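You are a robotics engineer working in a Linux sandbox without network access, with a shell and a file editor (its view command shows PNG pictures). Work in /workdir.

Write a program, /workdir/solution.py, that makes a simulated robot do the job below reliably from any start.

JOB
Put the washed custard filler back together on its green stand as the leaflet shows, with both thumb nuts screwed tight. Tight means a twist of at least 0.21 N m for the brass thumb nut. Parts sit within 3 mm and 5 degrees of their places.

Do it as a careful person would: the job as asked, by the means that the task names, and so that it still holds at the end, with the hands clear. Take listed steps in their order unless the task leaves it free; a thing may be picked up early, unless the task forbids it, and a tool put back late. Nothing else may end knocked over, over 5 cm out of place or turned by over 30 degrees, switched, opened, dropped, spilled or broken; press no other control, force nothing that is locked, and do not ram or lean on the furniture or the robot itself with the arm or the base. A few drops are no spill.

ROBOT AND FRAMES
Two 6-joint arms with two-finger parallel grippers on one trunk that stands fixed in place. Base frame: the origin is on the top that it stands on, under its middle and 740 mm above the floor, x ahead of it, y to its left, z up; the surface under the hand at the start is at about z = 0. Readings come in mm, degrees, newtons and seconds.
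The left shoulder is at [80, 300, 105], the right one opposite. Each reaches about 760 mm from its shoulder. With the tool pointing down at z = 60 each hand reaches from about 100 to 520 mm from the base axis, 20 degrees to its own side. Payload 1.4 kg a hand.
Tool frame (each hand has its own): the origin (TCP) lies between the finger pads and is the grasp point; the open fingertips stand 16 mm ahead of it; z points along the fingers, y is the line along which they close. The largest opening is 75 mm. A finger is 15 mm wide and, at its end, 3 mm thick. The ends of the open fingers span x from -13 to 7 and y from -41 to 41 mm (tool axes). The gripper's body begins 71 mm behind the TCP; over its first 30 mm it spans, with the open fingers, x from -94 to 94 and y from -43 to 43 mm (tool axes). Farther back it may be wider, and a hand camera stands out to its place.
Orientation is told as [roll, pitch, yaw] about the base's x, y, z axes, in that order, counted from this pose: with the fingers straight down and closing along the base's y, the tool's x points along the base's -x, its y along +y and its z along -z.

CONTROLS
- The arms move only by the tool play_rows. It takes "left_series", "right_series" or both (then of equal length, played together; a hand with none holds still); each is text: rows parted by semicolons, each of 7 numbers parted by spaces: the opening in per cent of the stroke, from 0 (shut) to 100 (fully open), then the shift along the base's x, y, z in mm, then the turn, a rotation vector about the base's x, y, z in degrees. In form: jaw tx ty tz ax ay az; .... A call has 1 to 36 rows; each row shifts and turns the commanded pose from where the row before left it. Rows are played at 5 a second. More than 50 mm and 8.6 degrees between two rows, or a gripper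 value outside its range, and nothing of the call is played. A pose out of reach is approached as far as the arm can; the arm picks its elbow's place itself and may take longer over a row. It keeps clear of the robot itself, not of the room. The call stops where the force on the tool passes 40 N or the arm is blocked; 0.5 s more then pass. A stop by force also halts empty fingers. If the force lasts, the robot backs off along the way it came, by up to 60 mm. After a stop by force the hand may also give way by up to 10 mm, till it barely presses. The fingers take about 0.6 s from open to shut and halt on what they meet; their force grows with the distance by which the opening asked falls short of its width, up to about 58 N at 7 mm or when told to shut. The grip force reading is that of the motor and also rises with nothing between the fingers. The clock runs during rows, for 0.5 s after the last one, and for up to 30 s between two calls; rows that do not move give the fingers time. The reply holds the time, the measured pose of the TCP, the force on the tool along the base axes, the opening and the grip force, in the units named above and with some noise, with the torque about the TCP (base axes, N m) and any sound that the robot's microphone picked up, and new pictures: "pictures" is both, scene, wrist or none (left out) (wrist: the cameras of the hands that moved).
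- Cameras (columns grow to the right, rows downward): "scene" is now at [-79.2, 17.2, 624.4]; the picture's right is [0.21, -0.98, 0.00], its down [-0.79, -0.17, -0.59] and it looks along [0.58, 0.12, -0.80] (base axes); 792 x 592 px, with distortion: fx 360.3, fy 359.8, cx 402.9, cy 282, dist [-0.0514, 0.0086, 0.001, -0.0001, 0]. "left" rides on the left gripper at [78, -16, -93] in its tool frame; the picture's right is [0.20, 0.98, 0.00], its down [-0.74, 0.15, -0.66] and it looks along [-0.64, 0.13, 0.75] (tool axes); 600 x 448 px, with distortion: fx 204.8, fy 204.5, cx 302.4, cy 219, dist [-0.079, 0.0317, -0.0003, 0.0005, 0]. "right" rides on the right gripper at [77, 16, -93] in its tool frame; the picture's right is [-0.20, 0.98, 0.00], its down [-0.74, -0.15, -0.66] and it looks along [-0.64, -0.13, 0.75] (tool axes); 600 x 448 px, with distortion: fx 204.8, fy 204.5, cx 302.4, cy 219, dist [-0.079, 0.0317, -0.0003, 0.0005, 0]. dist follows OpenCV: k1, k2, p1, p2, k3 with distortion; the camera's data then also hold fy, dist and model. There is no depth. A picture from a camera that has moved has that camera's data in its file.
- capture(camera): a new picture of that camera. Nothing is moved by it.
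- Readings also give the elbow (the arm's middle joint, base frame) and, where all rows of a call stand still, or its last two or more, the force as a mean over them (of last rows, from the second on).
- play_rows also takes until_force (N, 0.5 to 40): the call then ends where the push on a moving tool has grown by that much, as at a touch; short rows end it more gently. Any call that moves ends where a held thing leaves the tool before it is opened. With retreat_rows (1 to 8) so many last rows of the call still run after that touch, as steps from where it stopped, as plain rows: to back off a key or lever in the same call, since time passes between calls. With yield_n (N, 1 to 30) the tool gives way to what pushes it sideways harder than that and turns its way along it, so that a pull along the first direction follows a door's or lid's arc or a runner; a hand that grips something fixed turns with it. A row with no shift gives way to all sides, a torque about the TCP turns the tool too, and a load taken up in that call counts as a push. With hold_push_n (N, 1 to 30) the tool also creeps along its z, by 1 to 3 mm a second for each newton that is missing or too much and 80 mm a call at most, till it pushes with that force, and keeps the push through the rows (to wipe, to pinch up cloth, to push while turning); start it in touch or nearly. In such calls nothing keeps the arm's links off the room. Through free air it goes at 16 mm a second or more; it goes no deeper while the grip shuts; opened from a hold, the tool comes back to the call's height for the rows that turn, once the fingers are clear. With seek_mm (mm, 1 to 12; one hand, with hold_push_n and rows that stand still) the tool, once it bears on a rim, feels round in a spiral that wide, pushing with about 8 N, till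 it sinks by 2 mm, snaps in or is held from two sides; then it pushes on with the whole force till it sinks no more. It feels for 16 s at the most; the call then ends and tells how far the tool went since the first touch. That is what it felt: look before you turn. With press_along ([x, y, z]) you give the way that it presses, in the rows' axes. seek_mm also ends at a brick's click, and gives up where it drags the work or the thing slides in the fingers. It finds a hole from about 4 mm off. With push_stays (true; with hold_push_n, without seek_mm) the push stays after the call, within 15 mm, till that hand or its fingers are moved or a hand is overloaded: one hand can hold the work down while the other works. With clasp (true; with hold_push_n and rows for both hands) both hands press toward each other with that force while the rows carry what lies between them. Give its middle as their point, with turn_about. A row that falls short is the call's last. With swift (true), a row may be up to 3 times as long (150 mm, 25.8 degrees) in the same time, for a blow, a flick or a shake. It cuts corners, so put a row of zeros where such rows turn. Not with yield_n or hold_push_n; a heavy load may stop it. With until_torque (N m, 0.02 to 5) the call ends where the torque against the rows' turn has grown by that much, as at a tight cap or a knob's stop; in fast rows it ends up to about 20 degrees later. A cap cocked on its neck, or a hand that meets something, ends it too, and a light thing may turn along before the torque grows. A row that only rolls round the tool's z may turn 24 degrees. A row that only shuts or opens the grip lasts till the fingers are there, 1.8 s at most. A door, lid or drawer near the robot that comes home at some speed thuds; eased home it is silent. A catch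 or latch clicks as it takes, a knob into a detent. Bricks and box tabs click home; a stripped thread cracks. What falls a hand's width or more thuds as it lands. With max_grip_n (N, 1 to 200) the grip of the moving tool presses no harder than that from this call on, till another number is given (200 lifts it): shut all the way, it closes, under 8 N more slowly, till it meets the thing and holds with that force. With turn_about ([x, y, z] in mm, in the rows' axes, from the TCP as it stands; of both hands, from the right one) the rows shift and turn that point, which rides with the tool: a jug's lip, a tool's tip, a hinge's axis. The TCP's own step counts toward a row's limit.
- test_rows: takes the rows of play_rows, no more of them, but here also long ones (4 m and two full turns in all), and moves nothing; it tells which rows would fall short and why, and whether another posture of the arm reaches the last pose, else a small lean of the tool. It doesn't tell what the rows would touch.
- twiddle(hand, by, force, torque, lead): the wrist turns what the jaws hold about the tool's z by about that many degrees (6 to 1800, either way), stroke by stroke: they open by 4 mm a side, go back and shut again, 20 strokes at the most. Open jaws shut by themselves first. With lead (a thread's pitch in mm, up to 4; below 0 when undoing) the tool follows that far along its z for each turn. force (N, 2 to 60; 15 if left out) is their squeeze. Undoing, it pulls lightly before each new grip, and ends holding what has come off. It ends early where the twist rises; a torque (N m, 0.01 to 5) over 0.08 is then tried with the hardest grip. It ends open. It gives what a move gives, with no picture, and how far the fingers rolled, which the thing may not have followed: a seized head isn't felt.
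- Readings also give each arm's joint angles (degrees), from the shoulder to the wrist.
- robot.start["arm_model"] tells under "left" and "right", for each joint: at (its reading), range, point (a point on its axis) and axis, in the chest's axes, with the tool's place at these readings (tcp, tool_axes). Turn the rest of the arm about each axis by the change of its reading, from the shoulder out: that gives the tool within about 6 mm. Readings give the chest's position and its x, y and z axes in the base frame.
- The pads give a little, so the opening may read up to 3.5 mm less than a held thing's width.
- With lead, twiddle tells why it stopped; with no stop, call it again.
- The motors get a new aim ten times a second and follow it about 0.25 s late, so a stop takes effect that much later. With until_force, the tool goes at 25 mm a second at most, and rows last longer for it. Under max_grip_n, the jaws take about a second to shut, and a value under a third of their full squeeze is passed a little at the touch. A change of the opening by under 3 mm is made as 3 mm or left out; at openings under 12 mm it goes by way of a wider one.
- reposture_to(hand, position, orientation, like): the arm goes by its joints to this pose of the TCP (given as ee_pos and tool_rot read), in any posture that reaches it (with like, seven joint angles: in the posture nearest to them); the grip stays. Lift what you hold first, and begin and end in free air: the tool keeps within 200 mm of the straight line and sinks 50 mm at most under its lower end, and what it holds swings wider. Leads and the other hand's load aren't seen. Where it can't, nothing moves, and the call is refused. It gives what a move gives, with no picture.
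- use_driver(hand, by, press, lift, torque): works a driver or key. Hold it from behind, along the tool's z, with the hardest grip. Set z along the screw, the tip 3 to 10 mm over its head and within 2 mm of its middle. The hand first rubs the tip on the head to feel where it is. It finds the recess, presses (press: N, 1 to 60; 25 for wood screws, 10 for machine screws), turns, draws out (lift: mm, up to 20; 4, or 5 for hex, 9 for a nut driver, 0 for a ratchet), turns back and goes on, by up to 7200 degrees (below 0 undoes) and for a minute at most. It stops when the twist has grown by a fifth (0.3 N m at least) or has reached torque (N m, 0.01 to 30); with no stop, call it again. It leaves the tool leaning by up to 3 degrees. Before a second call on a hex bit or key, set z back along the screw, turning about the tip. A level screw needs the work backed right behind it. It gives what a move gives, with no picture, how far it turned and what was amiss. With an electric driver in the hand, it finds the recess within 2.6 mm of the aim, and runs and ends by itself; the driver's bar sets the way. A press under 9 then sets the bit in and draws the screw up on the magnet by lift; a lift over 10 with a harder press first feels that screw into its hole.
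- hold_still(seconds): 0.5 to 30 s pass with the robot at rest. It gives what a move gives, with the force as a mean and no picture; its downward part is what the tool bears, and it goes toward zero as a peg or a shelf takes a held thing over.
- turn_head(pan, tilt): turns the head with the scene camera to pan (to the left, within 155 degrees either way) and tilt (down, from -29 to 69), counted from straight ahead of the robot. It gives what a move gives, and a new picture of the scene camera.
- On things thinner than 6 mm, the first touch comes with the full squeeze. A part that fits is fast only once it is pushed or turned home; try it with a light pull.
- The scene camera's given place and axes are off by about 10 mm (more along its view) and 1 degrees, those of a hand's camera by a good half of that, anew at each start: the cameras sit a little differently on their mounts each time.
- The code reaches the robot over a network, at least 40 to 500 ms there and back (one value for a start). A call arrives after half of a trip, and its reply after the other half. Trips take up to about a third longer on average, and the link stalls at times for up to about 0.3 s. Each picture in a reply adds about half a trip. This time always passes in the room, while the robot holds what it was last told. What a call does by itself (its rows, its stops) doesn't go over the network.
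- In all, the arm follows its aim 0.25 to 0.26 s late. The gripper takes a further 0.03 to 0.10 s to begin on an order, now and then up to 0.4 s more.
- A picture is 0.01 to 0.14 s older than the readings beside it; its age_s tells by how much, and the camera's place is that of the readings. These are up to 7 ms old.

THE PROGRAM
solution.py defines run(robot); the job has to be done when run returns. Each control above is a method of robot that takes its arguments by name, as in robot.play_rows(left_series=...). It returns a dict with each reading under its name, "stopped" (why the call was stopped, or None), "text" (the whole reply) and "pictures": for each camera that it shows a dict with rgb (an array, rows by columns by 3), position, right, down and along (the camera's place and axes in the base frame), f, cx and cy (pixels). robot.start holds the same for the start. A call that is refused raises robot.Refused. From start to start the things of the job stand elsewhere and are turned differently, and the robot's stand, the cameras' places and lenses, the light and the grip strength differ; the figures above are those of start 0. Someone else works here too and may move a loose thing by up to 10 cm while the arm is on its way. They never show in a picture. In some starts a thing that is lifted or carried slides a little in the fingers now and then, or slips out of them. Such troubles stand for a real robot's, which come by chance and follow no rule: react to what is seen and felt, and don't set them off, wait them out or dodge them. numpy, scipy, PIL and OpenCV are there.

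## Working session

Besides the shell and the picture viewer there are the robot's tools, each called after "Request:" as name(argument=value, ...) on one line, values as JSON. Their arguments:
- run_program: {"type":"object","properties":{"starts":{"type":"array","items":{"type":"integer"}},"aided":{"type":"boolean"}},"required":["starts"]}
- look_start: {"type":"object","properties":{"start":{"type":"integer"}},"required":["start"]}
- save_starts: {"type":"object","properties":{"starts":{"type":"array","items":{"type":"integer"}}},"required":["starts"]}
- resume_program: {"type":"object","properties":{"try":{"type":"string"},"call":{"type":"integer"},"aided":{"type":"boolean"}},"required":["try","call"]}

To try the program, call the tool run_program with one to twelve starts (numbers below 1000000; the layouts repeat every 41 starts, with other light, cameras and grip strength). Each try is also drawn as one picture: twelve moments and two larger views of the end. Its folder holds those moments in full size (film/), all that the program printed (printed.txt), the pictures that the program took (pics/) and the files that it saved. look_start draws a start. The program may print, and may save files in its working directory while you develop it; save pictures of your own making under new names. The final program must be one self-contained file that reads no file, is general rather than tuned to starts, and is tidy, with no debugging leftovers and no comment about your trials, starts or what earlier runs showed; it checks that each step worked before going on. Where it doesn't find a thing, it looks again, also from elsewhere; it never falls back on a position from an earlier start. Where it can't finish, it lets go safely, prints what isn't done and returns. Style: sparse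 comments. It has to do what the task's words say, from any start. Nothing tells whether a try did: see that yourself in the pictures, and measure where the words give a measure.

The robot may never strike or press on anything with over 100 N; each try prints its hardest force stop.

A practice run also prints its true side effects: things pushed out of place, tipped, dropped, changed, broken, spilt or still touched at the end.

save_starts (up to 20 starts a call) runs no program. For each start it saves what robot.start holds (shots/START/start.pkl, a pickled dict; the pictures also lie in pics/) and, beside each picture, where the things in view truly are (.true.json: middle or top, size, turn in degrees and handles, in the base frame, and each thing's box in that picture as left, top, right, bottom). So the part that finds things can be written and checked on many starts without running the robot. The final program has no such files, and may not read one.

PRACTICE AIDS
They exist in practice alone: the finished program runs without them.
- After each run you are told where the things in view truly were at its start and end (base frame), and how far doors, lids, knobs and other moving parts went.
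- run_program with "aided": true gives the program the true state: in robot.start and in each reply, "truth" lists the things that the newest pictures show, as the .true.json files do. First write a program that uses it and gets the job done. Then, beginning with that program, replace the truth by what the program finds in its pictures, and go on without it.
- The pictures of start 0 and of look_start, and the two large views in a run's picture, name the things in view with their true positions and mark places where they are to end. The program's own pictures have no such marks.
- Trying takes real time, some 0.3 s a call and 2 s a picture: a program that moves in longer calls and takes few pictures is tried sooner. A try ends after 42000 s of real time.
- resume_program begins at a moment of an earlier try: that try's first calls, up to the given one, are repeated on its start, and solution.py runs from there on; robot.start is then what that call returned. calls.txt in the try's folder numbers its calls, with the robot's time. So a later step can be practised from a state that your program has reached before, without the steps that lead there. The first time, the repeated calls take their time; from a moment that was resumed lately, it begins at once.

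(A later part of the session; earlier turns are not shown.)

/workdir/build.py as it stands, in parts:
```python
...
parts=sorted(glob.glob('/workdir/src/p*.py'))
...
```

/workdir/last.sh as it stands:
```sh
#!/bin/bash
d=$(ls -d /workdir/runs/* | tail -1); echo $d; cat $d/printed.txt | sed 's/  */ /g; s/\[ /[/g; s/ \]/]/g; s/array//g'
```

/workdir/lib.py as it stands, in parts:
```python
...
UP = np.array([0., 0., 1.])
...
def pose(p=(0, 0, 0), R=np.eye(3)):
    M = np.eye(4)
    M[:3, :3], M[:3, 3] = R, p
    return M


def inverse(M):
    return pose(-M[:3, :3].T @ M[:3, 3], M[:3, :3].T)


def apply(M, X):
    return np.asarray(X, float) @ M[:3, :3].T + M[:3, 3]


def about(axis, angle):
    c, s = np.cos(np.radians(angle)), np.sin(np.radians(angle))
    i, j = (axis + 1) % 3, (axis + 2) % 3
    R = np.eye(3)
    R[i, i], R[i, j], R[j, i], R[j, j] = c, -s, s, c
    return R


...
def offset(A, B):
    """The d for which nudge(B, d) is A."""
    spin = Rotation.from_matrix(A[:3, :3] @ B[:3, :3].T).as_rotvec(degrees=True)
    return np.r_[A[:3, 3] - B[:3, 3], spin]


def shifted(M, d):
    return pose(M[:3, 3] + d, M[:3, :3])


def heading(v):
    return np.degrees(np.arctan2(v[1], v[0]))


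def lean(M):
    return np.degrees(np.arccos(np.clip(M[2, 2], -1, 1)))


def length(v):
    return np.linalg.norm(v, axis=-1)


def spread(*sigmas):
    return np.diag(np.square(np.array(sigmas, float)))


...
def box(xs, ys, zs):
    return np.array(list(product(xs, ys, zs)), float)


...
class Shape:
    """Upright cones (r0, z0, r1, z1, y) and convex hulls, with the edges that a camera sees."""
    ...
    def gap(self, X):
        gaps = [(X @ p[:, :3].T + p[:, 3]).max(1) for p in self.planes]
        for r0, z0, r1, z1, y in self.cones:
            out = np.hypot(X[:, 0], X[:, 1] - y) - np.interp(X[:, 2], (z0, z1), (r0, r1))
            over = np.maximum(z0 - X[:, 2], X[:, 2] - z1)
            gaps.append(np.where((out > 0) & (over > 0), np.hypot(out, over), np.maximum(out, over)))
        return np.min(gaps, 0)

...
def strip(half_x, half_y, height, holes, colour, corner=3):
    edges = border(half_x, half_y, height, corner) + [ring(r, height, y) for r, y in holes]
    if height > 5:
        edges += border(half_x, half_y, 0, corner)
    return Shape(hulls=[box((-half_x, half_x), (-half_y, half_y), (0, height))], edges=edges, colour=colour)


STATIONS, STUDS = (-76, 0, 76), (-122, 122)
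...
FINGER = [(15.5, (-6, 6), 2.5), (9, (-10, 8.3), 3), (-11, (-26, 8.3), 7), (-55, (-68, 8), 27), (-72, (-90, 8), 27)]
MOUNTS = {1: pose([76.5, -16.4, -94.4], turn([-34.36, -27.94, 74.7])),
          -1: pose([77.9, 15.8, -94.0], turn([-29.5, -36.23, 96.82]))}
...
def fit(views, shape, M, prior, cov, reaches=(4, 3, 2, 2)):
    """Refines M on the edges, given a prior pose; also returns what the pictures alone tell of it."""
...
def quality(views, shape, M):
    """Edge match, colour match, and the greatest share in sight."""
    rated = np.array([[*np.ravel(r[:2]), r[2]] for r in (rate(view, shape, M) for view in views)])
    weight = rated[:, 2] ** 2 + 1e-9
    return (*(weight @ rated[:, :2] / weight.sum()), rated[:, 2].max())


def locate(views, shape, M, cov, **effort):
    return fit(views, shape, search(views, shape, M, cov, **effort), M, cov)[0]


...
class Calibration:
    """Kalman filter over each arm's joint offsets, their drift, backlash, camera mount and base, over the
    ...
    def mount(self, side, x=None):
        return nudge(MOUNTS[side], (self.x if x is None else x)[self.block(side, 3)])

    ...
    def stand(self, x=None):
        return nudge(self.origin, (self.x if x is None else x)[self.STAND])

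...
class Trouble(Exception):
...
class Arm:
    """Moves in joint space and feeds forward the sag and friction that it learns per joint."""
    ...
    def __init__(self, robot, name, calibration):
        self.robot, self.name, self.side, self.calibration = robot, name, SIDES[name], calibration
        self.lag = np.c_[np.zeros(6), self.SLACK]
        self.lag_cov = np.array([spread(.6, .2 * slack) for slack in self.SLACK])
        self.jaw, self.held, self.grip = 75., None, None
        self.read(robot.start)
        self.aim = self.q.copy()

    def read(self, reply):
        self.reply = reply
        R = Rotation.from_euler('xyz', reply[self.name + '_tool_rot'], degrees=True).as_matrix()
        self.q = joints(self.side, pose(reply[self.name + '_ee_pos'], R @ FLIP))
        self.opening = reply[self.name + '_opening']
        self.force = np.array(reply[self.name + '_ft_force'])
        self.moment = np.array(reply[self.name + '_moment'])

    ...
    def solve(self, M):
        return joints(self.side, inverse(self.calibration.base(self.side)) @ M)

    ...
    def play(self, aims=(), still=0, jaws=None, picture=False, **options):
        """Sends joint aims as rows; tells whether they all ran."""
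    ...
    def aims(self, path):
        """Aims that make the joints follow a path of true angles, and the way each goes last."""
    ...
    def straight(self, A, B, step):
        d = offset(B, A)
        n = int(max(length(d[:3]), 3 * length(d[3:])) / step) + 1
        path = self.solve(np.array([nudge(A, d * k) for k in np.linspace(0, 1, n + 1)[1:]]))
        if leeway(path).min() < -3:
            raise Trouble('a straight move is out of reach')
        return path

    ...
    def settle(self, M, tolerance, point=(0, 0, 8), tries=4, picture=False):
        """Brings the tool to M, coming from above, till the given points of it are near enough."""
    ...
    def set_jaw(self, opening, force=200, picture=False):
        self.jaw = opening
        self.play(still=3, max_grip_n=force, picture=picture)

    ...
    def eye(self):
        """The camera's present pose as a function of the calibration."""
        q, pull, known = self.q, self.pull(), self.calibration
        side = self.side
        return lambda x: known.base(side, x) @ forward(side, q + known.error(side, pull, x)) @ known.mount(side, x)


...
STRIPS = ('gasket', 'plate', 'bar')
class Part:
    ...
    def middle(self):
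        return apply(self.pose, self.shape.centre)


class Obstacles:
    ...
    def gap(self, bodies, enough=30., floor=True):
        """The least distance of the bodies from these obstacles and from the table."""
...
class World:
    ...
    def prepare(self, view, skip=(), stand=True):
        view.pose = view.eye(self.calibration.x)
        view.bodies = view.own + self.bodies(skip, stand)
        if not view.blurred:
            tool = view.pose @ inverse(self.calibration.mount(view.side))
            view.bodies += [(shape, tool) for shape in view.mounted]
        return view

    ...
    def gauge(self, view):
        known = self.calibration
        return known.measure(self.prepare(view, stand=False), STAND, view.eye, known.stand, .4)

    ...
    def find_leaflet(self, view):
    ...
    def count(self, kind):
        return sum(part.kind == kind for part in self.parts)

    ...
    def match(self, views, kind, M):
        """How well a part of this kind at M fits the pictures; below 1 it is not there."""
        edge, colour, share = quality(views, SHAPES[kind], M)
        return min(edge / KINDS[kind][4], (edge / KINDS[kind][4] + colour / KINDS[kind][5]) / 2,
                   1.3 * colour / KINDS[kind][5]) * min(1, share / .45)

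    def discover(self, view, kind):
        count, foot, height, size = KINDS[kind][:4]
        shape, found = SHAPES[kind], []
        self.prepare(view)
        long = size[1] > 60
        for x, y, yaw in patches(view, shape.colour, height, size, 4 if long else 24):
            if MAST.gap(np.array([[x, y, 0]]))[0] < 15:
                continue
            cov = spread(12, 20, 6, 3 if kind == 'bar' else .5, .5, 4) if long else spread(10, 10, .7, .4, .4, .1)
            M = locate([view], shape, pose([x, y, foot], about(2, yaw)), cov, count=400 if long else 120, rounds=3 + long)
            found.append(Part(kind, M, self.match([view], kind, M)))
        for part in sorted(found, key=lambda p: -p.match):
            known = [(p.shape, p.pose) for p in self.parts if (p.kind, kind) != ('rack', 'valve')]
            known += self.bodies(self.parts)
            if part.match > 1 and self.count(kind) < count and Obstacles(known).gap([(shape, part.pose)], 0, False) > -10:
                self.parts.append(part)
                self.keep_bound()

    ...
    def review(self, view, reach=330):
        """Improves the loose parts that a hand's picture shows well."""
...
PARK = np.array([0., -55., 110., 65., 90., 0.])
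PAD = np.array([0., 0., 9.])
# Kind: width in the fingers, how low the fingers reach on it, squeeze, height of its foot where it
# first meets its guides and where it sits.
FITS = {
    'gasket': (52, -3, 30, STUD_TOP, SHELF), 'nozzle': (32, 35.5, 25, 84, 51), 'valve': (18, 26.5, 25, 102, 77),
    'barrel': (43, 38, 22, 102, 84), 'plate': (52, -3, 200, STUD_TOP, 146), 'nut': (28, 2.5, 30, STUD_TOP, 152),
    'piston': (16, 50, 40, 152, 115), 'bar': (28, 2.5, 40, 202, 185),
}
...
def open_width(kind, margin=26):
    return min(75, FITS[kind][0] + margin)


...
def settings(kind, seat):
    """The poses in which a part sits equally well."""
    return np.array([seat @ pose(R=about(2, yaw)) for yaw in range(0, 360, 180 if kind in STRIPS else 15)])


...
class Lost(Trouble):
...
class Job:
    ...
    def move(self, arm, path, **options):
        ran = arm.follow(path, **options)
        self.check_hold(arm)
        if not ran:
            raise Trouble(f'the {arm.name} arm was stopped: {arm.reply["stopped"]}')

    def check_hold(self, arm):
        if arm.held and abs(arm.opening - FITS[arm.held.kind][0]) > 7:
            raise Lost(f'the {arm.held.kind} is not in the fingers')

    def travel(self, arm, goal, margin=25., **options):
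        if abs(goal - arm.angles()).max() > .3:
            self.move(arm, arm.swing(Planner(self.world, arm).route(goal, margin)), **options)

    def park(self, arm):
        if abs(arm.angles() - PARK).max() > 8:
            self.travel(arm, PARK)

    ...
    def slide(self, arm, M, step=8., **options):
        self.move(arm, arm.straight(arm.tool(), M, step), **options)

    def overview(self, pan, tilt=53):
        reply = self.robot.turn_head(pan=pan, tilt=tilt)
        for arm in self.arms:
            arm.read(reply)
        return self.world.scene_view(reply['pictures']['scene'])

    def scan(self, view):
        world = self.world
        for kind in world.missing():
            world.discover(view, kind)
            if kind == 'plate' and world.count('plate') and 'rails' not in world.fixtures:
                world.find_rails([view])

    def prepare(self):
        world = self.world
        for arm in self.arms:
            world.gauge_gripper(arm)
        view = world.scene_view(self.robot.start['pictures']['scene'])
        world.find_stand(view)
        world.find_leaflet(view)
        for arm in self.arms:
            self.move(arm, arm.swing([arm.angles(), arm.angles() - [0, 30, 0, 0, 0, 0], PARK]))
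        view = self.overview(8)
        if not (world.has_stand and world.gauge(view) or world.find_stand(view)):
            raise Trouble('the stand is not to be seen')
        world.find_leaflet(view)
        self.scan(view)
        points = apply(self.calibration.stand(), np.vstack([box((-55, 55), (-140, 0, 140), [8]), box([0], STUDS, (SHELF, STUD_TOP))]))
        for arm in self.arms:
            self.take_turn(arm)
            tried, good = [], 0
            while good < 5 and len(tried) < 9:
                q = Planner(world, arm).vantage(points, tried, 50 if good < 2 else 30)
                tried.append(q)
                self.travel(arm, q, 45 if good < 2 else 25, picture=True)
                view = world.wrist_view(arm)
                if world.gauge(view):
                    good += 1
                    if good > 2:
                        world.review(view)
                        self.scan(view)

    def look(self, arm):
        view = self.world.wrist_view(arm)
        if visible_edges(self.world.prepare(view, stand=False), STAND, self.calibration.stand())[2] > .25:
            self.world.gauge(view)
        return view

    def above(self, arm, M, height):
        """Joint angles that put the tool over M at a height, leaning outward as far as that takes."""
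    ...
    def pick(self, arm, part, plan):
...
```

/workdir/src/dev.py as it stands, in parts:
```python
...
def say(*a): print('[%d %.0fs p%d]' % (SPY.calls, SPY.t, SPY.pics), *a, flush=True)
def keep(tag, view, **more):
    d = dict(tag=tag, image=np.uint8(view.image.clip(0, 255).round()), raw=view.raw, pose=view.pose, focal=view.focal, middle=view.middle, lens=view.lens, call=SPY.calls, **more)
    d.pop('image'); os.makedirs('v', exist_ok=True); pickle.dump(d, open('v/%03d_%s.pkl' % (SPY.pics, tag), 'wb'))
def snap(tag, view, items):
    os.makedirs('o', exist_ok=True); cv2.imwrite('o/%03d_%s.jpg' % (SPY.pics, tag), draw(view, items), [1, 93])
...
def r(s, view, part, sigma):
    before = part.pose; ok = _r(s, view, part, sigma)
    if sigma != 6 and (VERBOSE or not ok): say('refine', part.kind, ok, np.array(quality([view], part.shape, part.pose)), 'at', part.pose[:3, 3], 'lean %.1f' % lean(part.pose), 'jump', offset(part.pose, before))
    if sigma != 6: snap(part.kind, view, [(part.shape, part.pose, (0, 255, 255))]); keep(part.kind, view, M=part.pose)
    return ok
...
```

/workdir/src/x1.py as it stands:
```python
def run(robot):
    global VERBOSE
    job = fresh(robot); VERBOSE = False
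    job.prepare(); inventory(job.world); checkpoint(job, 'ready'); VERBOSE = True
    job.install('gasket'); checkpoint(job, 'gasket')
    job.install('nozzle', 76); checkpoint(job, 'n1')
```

```bash
cd /workdir/src && cat > ../ed.py <<'E'
def sub(f,*pairs):
    f='/workdir/src/'+f;s=open(f).read()
    for a,b in zip(pairs[::2],pairs[1::2]):
        if s.count(a)!=1: print('!! %d matches in %s: %s'%(s.count(a),f,a[:70]))
        else: s=s.replace(a,b)
    open(f,'w').write(s)
def add(f,t): open('/workdir/src/'+f,'a').write(t)
def func(f,text):
    """replace (or append) the def/class whose header starts text"""
    import re
    f='/workdir/src/'+f;s=open(f).read();text=text.strip('\n')+'\n';head=text.split('\n')[0];ind=len(head)-len(head.lstrip());key=re.match(r'\s*(def \w+\(|class \w+)',head).group(0)
    L=s.split('\n');I=[i for i,l in enumerate(L) if l.startswith(key)]
    if len(I)>1: print('!! ambiguous',key);return
    if not I: s=s.rstrip('\n')+'\n'+('\n' if ind else '\n\n')+text
    else:
        i=I[0];j=i+1
        while j<len(L) and (not L[j].strip() or len(L[j])-len(L[j].lstrip())>ind): j+=1
        while not L[j-1].strip(): j-=1
        s='\n'.join(L[:i]+text.rstrip('\n').split('\n')+L[j:])
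    open(f,'w').write(s)
E
cat > /tmp/e.py <<'E'
import sys; sys.path.insert(0,'/workdir')
from ed import *
sub('p5_world.py',"            if part.match > 1 and self.count(kind) < count and Obstacles(known).gap([(shape, part.pose)], 0, False) > -10:\n",
"            known = Obstacles(known)\n            alone = known.gap([(shape, part.pose)], 0, False) > -10 and known.gap([(DOT, pose(part.middle()))], 1, False) > 0\n            if part.match > 1 and self.count(kind) < count and alone:\n")
add('p5_world.py','''
    def weigh(self, view, arm):
        """Measures how the held part sits in the fingers; tells whether it was seen there."""
        part, tool = arm.held, view.pose @ inverse(self.calibration.mount(arm.side))
        self.prepare(view, [part])
        expected = tool @ arm.taken
        lever = np.eye(6)
        lever[:3, 3:] = np.radians(np.cross(np.eye(3), expected[:3, 3] - apply(tool, PAD)).T)
        lever = lever @ np.kron(np.eye(2), tool[:3, :3])
        snug, slid = (lever @ spread(*s) @ lever.T for s in ((1.2, .4, 1, 1, 2.5, 1), (5, .6, 5, 1.5, 10, 1.5)))
        M = fit([view], part.shape, tool @ arm.grip, expected, snug, (3, 2, 2))[0]
        N = locate([view], part.shape, tool @ arm.grip, slid, count=600, rounds=5)
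        near, far = (quality([view], part.shape, option)[0] for option in (M, N))
        if far > near + .06:
            M, near = N, far
            arm.taken = inverse(tool) @ N
        if near > .3:
            arm.grip = inverse(tool) @ M
        return near > .3
''')
add('p2_shapes.py',"DOT = Shape(hulls=[box((-1, 1), (-1, 1), (-1, 1))])\n")
sub('p2_shapes.py',"MOUNTS = {1:","PAD = np.array([0., 0., 9.])\nMOUNTS = {1:")
sub('p6_plan.py',"PAD = np.array([0., 0., 9.])\n","")
sub('p4_rig.py',"self.jaw, self.held, self.grip = 75., None, None","self.jaw, self.held, self.grip, self.taken = 75., None, None, None")
sub('p7_job.py','''        self.scan(view)
        points =''','''        self.scan(view)
        views = []
        points =''','''                    good += 1
                    if good > 2:
                        world.review(view)
                        self.scan(view)
''','''                    good += 1
                    views.append(view)
        self.park(arm)
        world.parts, world.fixtures = [], {}
        view = self.overview(8)
        world.gauge(view)
        world.find_leaflet(view)
        self.scan(view)
        for view in views:
            world.review(view)
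            self.scan(view)
''','''        self.check_hold(arm)
        self.slide(arm, shifted(arm.tool(), 40 * UP), 6)
''','''        arm.taken = arm.grip
        self.check_hold(arm)
        self.slide(arm, shifted(arm.tool(), 40 * UP), 6)
''')
add('p7_job.py','''
    def aimed(self, arm, seat, height, aside=(0, 0)):
        """The tool's pose that holds the part over its seat with its foot at a height."""
        return self.calibration.stand() @ shifted(seat, [*aside, height - seat[2, 3]]) @ inverse(arm.grip)

    def foot(self, arm):
        return inverse(self.calibration.stand()) @ arm.tool() @ arm.grip

    def inspect(self, arm):
        view = self.look(arm)
        if not self.world.weigh(view, arm):
            raise Lost(f'the {arm.held.kind} is not seen in the fingers')

    def enter(self, arm, seat, depth=7.):
        kind = arm.held.kind
        entry = FITS[kind][3]
        guides = [[0, y, 0] for y in {'gasket': STUDS, 'plate': STUDS, 'bar': STATIONS}.get(kind, [0])]
        self.travel(arm, arm.solve(self.aimed(arm, seat, entry + 16)), picture=True)
        self.inspect(arm)
        for attempt in range(8):
            for _ in range(2):
                arm.settle(self.aimed(arm, seat, entry + 4), .6, apply(arm.grip, guides))
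                self.inspect(arm)
                if length((apply(self.foot(arm), guides) - apply(seat, guides))[:, :2]).max() < .9:
                    break
            arm.play(arm.aims(arm.straight(arm.tool(), self.aimed(arm, seat, entry - depth), 1.5))[0], 1)
            if apply(self.foot(arm), guides)[:, 2].max() < entry - depth / 2:
                return
            self.slide(arm, self.aimed(arm, seat, entry + 8), 4)
        raise Trouble(f'the {kind} does not go in')

    def lower(self, arm, seat, push=4.):
        arm.play(arm.aims(arm.straight(arm.tool(), self.aimed(arm, seat, seat[2, 3] - push), 3))[0], 1)

    def release(self, arm):
        part, seat = arm.held, self.foot(arm)
        arm.set_jaw(open_width(part.kind, 12))
        part.seat, part.arm, arm.held = seat, None, None
        self.slide(arm, shifted(arm.tool(), 35 * UP), 6, picture=True)

    def install(self, kind, y=0):
        world = self.world
        entry, height = FITS[kind][3:]
        places = self.calibration.stand() @ settings(kind, pose([0, y, height]))
        rise = entry - height + 20
        options = [(plan_move(world, arm, part, places, rise)[0], k, j) for k, arm in enumerate(self.arms)
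                   for j, part in enumerate(world.parts) if part.kind == kind and part.seat is None]
        cost, k, j = min(options)
        if cost == np.inf:
            raise Trouble(f'no way to bring the {kind}')
        arm, part = self.arms[k], world.parts[j]
        place = self.pick(arm, part, lambda: plan_move(world, arm, part, places, rise))
        seat = pose([0, y, height], about(2, heading((inverse(self.calibration.stand()) @ place)[:3, 0])))
        if kind in STRIPS:
            seat = pose([0, y, height], about(2, 0 if seat[0, 0] > 0 else 180))
        self.enter(arm, seat)
        self.lower(arm, seat)
        self.release(arm)
        part.seat = seat
        self.look(arm)
''')
sub('dev.py',"VERBOSE = True",'''_w = World.weigh
def wg(s, view, arm):
    g0 = arm.grip; ok = _w(s, view, arm); M = view.pose @ inverse(s.calibration.mount(arm.side)) @ arm.grip; F = inverse(s.calibration.stand()) @ M
    if VERBOSE or not ok: say('weigh', arm.held.kind, ok, np.array(quality([view], arm.held.shape, M)), 'jump', offset(arm.grip, g0), 'foot', F[:3, 3], 'up', np.degrees(F[:2, 2]))
    snap('held', view, [(arm.held.shape, M, (0, 255, 255))]); keep('held_' + arm.held.kind, view, M=M, tool=M @ inverse(arm.grip), opening=arm.opening, side=arm.side); return ok
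World.weigh = wg
_p = Arm.play
def pl(s, aims=(), still=0, **k):
    ok = _p(s, aims, still, **k)
    if VERBOSE and (s.held or 'max_grip_n' in k):
        F = inverse(s.calibration.stand()) @ s.tool() @ s.grip if s.held else s.tool()
        say('   play', s.name[0], 'foot' if s.held else 'tool', F[:3, 3], np.degrees(F[:2, 2]).round(1), 'yaw %.1f' % heading(F[:3, 0]), 'pull', ((s.aim - s.q - s.lag[:, 0]) / s.lag[:, 1]).round(1), 'F', s.force, 'op', s.opening, s.reply[s.name + '_grasp_force'])
    return ok
Arm.play = pl
_pm = plan_move
def plan_move(world, arm, part, places, rise):
    t = time.process_time(); r = _pm(world, arm, part, places, rise)
    if VERBOSE: say('plan', arm.name, part.kind, part.pose[:2, 3].round(), 'cost %.0f' % r[0], '' if r[1] is None else (arm.solve(r[1]).round(), arm.solve(r[2] @ inverse(part.pose) @ r[1]).round(), 'tilt %.0f' % (180 - lean(r[1]))), '%.1fs' % (time.process_time() - t))
    return r
VERBOSE = True''')
E
python /tmp/e.py; cd ..; python build.py dev.py x1.py && python -m pyflakes solution.py 2>/dev/null; python -c "import solution"
```

```text
(no output)
```

Request:
run_program(starts=[0])

```text
start 0: the program ran to its end; ended at 199 s after 50 calls; force stops 0; side effects: none; picture: runs/011_start0/film.png
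truly, at the start (base frame, mm): custard filler stand middle [315.0, 50.0, 84.0], turned -90.0 degrees; white nozzle middle [408.0, 368.0, 26.0], turned 17.0 degrees; white nozzle middle [209.0, 99.0, 26.0], turned -172.0 degrees; white nozzle middle [131.0, 104.0, 26.0], turned -152.0 degrees; blue gasket middle [255.0, -260.0, 18.0], turned -90.0 degrees; red valve middle [245.0, 420.0, 42.0], turned -90.0 degrees; red valve middle [245.0, 350.0, 42.0], turned -90.0 degrees; red valve middle [245.0, 280.0, 42.0], turned -90.0 degrees; amber barrel middle [355.0, 473.0, 31.0], turned 30.0 degrees; amber barrel middle [208.0, 32.0, 31.0], turned 175.0 degrees; amber barrel middle [167.0, 487.0, 31.0], turned -76.0 degrees; clamp plate middle [345.0, -260.0, 19.0], turned -90.0 degrees; wooden push bar middle [460.0, -266.0, 21.0], turned 52.0 degrees; black piston middle [490.0, -60.0, 44.0], turned -4.0 degrees; black piston middle [452.0, 250.0, 44.0], turned -57.0 degrees; black piston middle [461.0, 91.0, 44.0], turned 20.0 degrees
truly, at the end (base frame, mm): custard filler stand middle [315.0, 50.0, 84.0], turned -90.0 degrees; white nozzle middle [315.0, 126.0, 74.0], turned -59.0 degrees; white nozzle middle [209.0, 99.0, 26.0], turned -172.0 degrees; white nozzle middle [131.0, 104.0, 26.0], turned -152.0 degrees; blue gasket middle [315.0, 50.0, 82.0], turned -90.0 degrees; red valve middle [245.0, 420.0, 42.0], turned -90.0 degrees; red valve middle [245.0, 350.0, 42.0], turned -90.0 degrees; red valve middle [245.0, 280.0, 42.0], turned -90.0 degrees; amber barrel middle [355.0, 473.0, 31.0], turned 30.0 degrees; amber barrel middle [208.0, 32.0, 31.0], turned 175.0 degrees; amber barrel middle [167.0, 487.0, 31.0], turned -76.0 degrees; clamp plate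 middle [345.0, -260.0, 19.0], turned -90.0 degrees; wooden push bar middle [460.0, -266.0, 22.0], turned 52.0 degrees; black piston middle [490.0, -60.0, 44.0], turned -4.0 degrees; black piston middle [452.0, 250.0, 44.0], turned -57.0 degrees; black piston middle [461.0, 91.0, 44.0], turned 20.0 degrees
s p18] refine nozzle True [0.79 0.7  1.  ] at [408.18 367.95  -0.46] lean 0.2 jump [ 0.43  2.32 -0.35  0.03  0.13 -0.  ]
[36 162s p18] plan left nozzle [408. 368.] cost 21 (array([-10.,  21.,  97.,  53.,  91.,   5.]), array([ 36.,   9.,  99.,  63.,  85., -24.]), 'tilt 10') 0.0s
[38 168s p19] settle False 1 [ 0.72 -1.88 -1.86  0.15 -0.21 -0.25]
[38 168s p19] refine nozzle True [0.7  0.67 1.  ] at [408.11 368.21  -1.38] lean 0.6 jump [-0.12  0.13 -0.53 -0.03  0.31  0.  ]
[40 172s p19] settle True 1 [ 0.18  0.23  0.33  0.02 -0.23 -0.01]
[41 176s p19]    play l tool [406.86 367.31  50.18] [9.  2.5] yaw -164.7 pull [ 0.9  1.   0.9 -1.   0.9  0.4] F [-0.1  0.5  0.7] op 31.2 22.6
[42 178s p19]    play l foot [ 92.81 319.65  40.87] [0.3 0.1] yaw 0.6 pull [-0.  -0.8 -0.8  0.8  0.  -0.1] F [-0.4 -1.2 -1.3] op 31.2 23.1
[43 182s p20]    play l foot [ -0.69  74.86 101.88] [-0.1  0.1] yaw -75.2 pull [ 0.6 -0.9  1.3  0.6  1.  -1.1] F [ 1.9 -1.9  0.8] op 31.2 23.1
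[43 182s p20] gauge True [0.86 0.78 0.63] jump [-0.11 -0.54 -0.46 -0.04  0.07  0.01] stand [313.28  48.9 ] -0.52
[43 182s p20] weigh nozzle True [0.63 0.4  0.78] jump [ 1.29  0.65  0.46 -0.72  4.99  0.13] foot [ -0.48  75.95 100.66] up [ 1.8  -4.52]
[44 186s p20]    play l foot [-0.69 76.32 87.16] [ 0.1 -0.3] yaw -74.8 pull [ 0.7 -1.1  0.9 -1.1  0.6  0.6] F [ 2.8 -2.3  0.6] op 31.2 22.8
[45 188s p20]    play l foot [-0.11 75.94 88.06] [-0.   0.1] yaw -75.0 pull [ 1.1 -0.9  0.9 -0.9  1.2  1.1] F [ 2.5 -1.7  0.6] op 31.2 23.0
[45 188s p20] settle True 2 [-0.12  0.06  0.05 -0.13 -0.01 -0.02]
[46 189s p21]    play l foot [-0.01 75.94 88.06] [-0.   0.1] yaw -75.0 pull [ 1.1 -1.   1.  -0.9  1.1  1.1] F [ 4.  -0.6  1.6] op 31.2 22.4
[46 189s p21] gauge True [0.84 0.78 0.64] jump [ 0.38 -0.38  0.   -0.03 -0.01  0.08] stand [313.28  48.91] -0.52
[46 189s p21] weigh nozzle True [0.52 0.45 0.78] jump [-0.08  0.02 -0.23  0.56 -0.55 -0.29] foot [ 0.28 75.62 88.26] up [0.24 0.94]
[47 192s p21]    play l foot [ 0.21 75.91 74.48] [ 0.6 -0.5] yaw -75.2 pull [ 0.9  0.3  1.6 -1.7  0.9  1.2] F [0.4 0.9 1.7] op 31.2 22.3
[48 195s p21]    play l foot [ 0.58 75.24 48.7 ] [0.1 0. ] yaw -74.9 pull [ 0.  -1.2  1.8 -1.9  0.1  0.8] F [ 2.6 -1.5  1.4] op 31.2 22.0
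[49 197s p21]    play l foot [ 0.38 74.68 48.68] [-0.2  0.3] yaw -74.9 pull [-0.  -0.9  1.2 -1.   0.2  0.7] F [ 3.  -1.   2.6] op 44.3 0.0
[50 199s p22] gauge True [0.86 0.77 0.59] jump [ 0.24  0.22  0.09  0.01 -0.01  0.06] stand [313.28  48.9 ] -0.52
[50 199s p22] checkpoint n1
```

```bash
cd /workdir && ./last.sh | cut -c1-260 | head -70
```

```text
/workdir/runs/011_start0
[16 84s p12] parts [('gasket', 249, -260, 19, 1.5), ('plate', 340, -261, 17, 1.3), ('rack', 279, 352, -5, 1.3), ('bar', 461, -273, 5, 1.8), ('valve', 243, 279, 24, 2.6), ('valve', 245, 418, 24, 2.3), ('valve', 244, 348, 24, 2.6), ('piston', 450, 247, 0, 1.3), 
[16 84s p12] checkpoint ready
[16 84s p12] plan left gasket [249. -260.] cost 70 (([68., 51., 54., 53., 80., -21.]), ([32., 3., 109., 55., 69., -56.]), 'tilt 24') 0.1s
[16 84s p12] plan right gasket [249. -260.] cost 83 (([16., -20., 140., 50., 59., -71.]), ([56., 29., 75., 49., 73., -29.]), 'tilt 31') 0.1s
[16 84s p12] plan left gasket [249. -260.] cost 70 (([68., 51., 54., 53., 80., -21.]), ([32., 3., 109., 55., 69., -56.]), 'tilt 24') 0.1s
[17 101s p13] refine gasket True [0.93 0.9 0.99] at [250.12 -262.48 19.37] lean 0.7 jump [1.11 -2.73 0.62 -0.62 0.41 -0.17]
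[17 101s p13] plan left gasket [250. -262.] cost 71 (([68., 51., 53., 53., 80., -21.]), ([32., 3., 109., 55., 69., -56.]), 'tilt 25') 0.1s
[19 106s p14] settle False 1 [2.5 1.61 -14.41 0.86 1.06 0.4]
[19 106s p14] refine gasket True [0.88 0.88 1.] at [250.07 -261.36 20.13] lean 0.7 jump [-0.05 1.11 0.73 -0.06 -0.19 -0.06]
[23 116s p14] settle False 3 [0.86 -0.26 1.53 -0.25 -0.1 0.04]
[24 119s p14] play l tool [251.56 -191.69 30.81] [-0.7 -23.7] yaw 89.8 pull [1.1 0.8 1. -0.8 1.1 0.8] F [-1.5 3.9 1.3] op 51.1 26.6
[25 122s p14] play l foot [-56.09 -313.14 66.01] [0.1 1.1] yaw 0.0 pull [0.2 0.6 0.8 -0.4 -0.1 0.] F [-2.1 4.1 -1.9] op 51.1 26.6
[26 129s p15] play l foot [1.51 7.82 182.2] [-0.8 -0.4] yaw 0.4 pull [0. -0.2 -0.7 2.3 -2.1 -0.2] F [1.8 -2.5 0.9] op 51.1 26.6
[26 129s p15] gauge True [0.87 0.78 0.35] jump [0.25 0.11 0.21 -0.01 -0.09 0.01] stand [313.33 48.82] -0.55
[26 129s p15] weigh gasket True [0.76 0.84 0.94] jump [0.05 -1.12 0.59 0.13 -0.05 0.56] foot [0.06 6.98 182.05] up [-1.01 -0.31]
[27 132s p15] play l foot [-3.59 -3.95 170.26] [0.5 -0.] yaw -0.4 pull [0. -1.1 0.8 -0.8 1.2 0.5] F [3.1 -1.1 1.8] op 51.1 26.4
[28 135s p15] play l foot [-0.5 -0.51 171.66] [0.3 0.1] yaw 0.1 pull [1. -1.1 1. -1. 1.3 0.8] F [2. -1.5 1.4] op 51.1 26.8
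[29 138s p15] play l foot [-0.95 -0.83 172.14] [0.2 0.] yaw -0.2 pull [0.8 -1.1 1.2 -1.4 1.2 1.1] F [2.9 -0.7 1.3] op 51.1 26.1
[30 140s p15] play l foot [-0.58 -0.75 172.35] [0.2 0.] yaw -0.3 pull [0.9 -1.2 1.4 -1.6 1.2 1.3] F [2.5 -2.1 1.2] op 51.1 26.9
[30 140s p15] settle False 4 [-0.19 -0.72 0.32 -0.02 0.17 -0.28]
[31 141s p16] play l foot [-0.41 -0.58 172.35] [0.2 0.] yaw -0.3 pull [1. -1.1 1.3 -1.4 1.2 1.2] F [2.9 -1.1 1.1] op 51.1 26.2
[31 141s p16] gauge True [0.87 0.79 0.33] jump [0.65 0.8 -0.31 0.12 -0.09 0.09] stand [313.34 48.79] -0.54
[31 141s p16] weigh gasket True [0.76 0.84 0.94] jump [0.1 0.04 0.04 -0.15 0.02 -0.01] foot [-0.05 -0.09 172.07] up [-0.05 -0.07]
[32 144s p16] play l foot [0.32 0.45 160.87] [-0.3 0.1] yaw 0.1 pull [0.1 -0.8 0.5 -0.3 -0.1 0.9] F [1.8 -1.2 1.7] op 51.1 26.5
[33 151s p16] play l foot [-0.37 0.27 84.69] [-0.1 0.] yaw -0.2 pull [0.1 1.3 2.9 -4.8 0. 0.3] F [-1.1 1.4 12.5] op 51.1 26.4
[34 153s p16] play l foot [-0.49 -0.31 69.87] [0.5 -0.2] yaw -0.3 pull [0. 0.5 0.5 0.1 0.2 0.3] F [0.2 -0.1 0.8] op 64.0 0.1
[35 155s p17] gauge True [0.74 0.75 0.51] jump [0.74 -0.32 -0.05 0.07 -0.05 -0.01] stand [313.28 48.91] -0.52
[35 155s p17] checkpoint gasket
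[35 155s p17] plan left nozzle [128. 105.] cost 21 (([71., -11., 130., 51., 89., -4.]), ([36., 9., 99., 63., 85., -24.]), 'tilt 10') 0.1s
[35 155s p17] plan left nozzle [212. 105.] cost 21 (([51., -2., 123., 49., 89., 6.]), ([36., 9., 99., 63., 85., -24.]), 'tilt 10') 0.0s
[35 155s p17] plan left nozzle [408. 366.] cost 21 (([-10., 20., 98., 53., 91., 5.]), ([36., 9., 99., 63., 85., -24.]), 'tilt 10') 0.0s
[35 155s p17] plan right nozzle [128. 105.] cost inf 0.1s
[35 155s p17] plan right nozzle [212. 105.] cost inf 0.2s
[35 155s p17] plan right nozzle [408. 366.] cost inf 0.0s
[35 155s p17] plan left nozzle [408. 366.] cost 21 (([-10., 20., 98., 53., 91., 5.]), ([36., 9., 99., 63., 85., -24.]), 'tilt 10') 0.0s
[36 162s p18] refine nozzle True [0.79 0.7 1.] at [408.18 367.95 -0.46] lean 0.2 jump [0.43 2.32 -0.35 0.03 0.13 -0.]
[36 162s p18] plan left nozzle [408. 368.] cost 21 (([-10., 21., 97., 53., 91., 5.]), ([36., 9., 99., 63., 85., -24.]), 'tilt 10') 0.0s
[38 168s p19] settle False 1 [0.72 -1.88 -1.86 0.15 -0.21 -0.25]
[38 168s p19] refine nozzle True [0.7 0.67 1.] at [408.11 368.21 -1.38] lean 0.6 jump [-0.12 0.13 -0.53 -0.03 0.31 0.]
[40 172s p19] settle True 1 [0.18 0.23 0.33 0.02 -0.23 -0.01]
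[41 176s p19] play l tool [406.86 367.31 50.18] [9. 2.5] yaw -164.7 pull [0.9 1. 0.9 -1. 0.9 0.4] F [-0.1 0.5 0.7] op 31.2 22.6
[42 178s p19] play l foot [92.81 319.65 40.87] [0.3 0.1] yaw 0.6 pull [-0. -0.8 -0.8 0.8 0. -0.1] F [-0.4 -1.2 -1.3] op 31.2 23.1
[43 182s p20] play l foot [-0.69 74.86 101.88] [-0.1 0.1] yaw -75.2 pull [0.6 -0.9 1.3 0.6 1. -1.1] F [1.9 -1.9 0.8] op 31.2 23.1
[43 182s p20] gauge True [0.86 0.78 0.63] jump [-0.11 -0.54 -0.46 -0.04 0.07 0.01] stand [313.28 48.9] -0.52
[43 182s p20] weigh nozzle True [0.63 0.4 0.78] jump [1.29 0.65 0.46 -0.72 4.99 0.13] foot [-0.48 75.95 100.66] up [1.8 -4.52]
[44 186s p20] play l foot [-0.69 76.32 87.16] [0.1 -0.3] yaw -74.8 pull [0.7 -1.1 0.9 -1.1 0.6 0.6] F [2.8 -2.3 0.6] op 31.2 22.8
[45 188s p20] play l foot [-0.11 75.94 88.06] [-0. 0.1] yaw -75.0 pull [1.1 -0.9 0.9 -0.9 1.2 1.1] F [2.5 -1.7 0.6] op 31.2 23.0
[45 188s p20] settle True 2 [-0.12 0.06 0.05 -0.13 -0.01 -0.02]
[46 189s p21] play l foot [-0.01 75.94 88.06] [-0. 0.1] yaw -75.0 pull [1.1 -1. 1. -0.9 1.1 1.1] F [4. -0.6 1.6] op 31.2 22.4
[46 189s p21] gauge True [0.84 0.78 0.64] jump [0.38 -0.38 0. -0.03 -0.01 0.08] stand [313.28 48.91] -0.52
[46 189s p21] weigh nozzle True [0.52 0.45 0.78] jump [-0.08 0.02 -0.23 0.56 -0.55 -0.29] foot [0.28 75.62 88.26] up [0.24 0.94]
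[47 192s p21] play l foot [0.21 75.91 74.48] [0.6 -0.5] yaw -75.2 pull [0.9 0.3 1.6 -1.7 0.9 1.2] F [0.4 0.9 1.7] op 31.2 22.3
[48 195s p21] play l foot [0.58 75.24 48.7] [0.1 0.] yaw -74.9 pull [0. -1.2 1.8 -1.9 0.1 0.8] F [2.6 -1.5 1.4] op 31.2 22.0
[49 197s p21] play l foot [0.38 74.68 48.68] [-0.2 0.3] yaw -74.9 pull [-0. -0.9 1.2 -1. 0.2 0.7] F [3. -1. 2.6] op 44.3 0.0
[50 199s p22] gauge True [0.86 0.77 0.59] jump [0.24 0.22 0.09 0.01 -0.01 0.06] stand [313.28 48.9] -0.52
[50 199s p22] checkpoint n1
```

```bash
cd /workdir && ls && wc -l src/*
```

```text
__pycache__
ba.py
base.py
body.py
build.py
cal.py
cal2.py
crop.py
crop2.py
dbg.py
det.py
ed.py
fitkin.py
g1.py
g2.py
g3.py
g4.py
g5.py
g6.py
geo.py
grip.pkl
kin.py
last.sh
lib.py
mont.py
pics
runs
sfm.py
shots
solution.py
src
start0
tab.py
views0.pkl
views0b.pkl
views0c.pkl
vis.py
   89 src/dev.py
  123 src/p1_geo.py
  192 src/p2_shapes.py
  229 src/p3_vision.py
  232 src/p4_rig.py
  212 src/p5_world.py
  173 src/p6_plan.py
  191 src/p7_job.py
    6 src/x1.py
 1447 total
```

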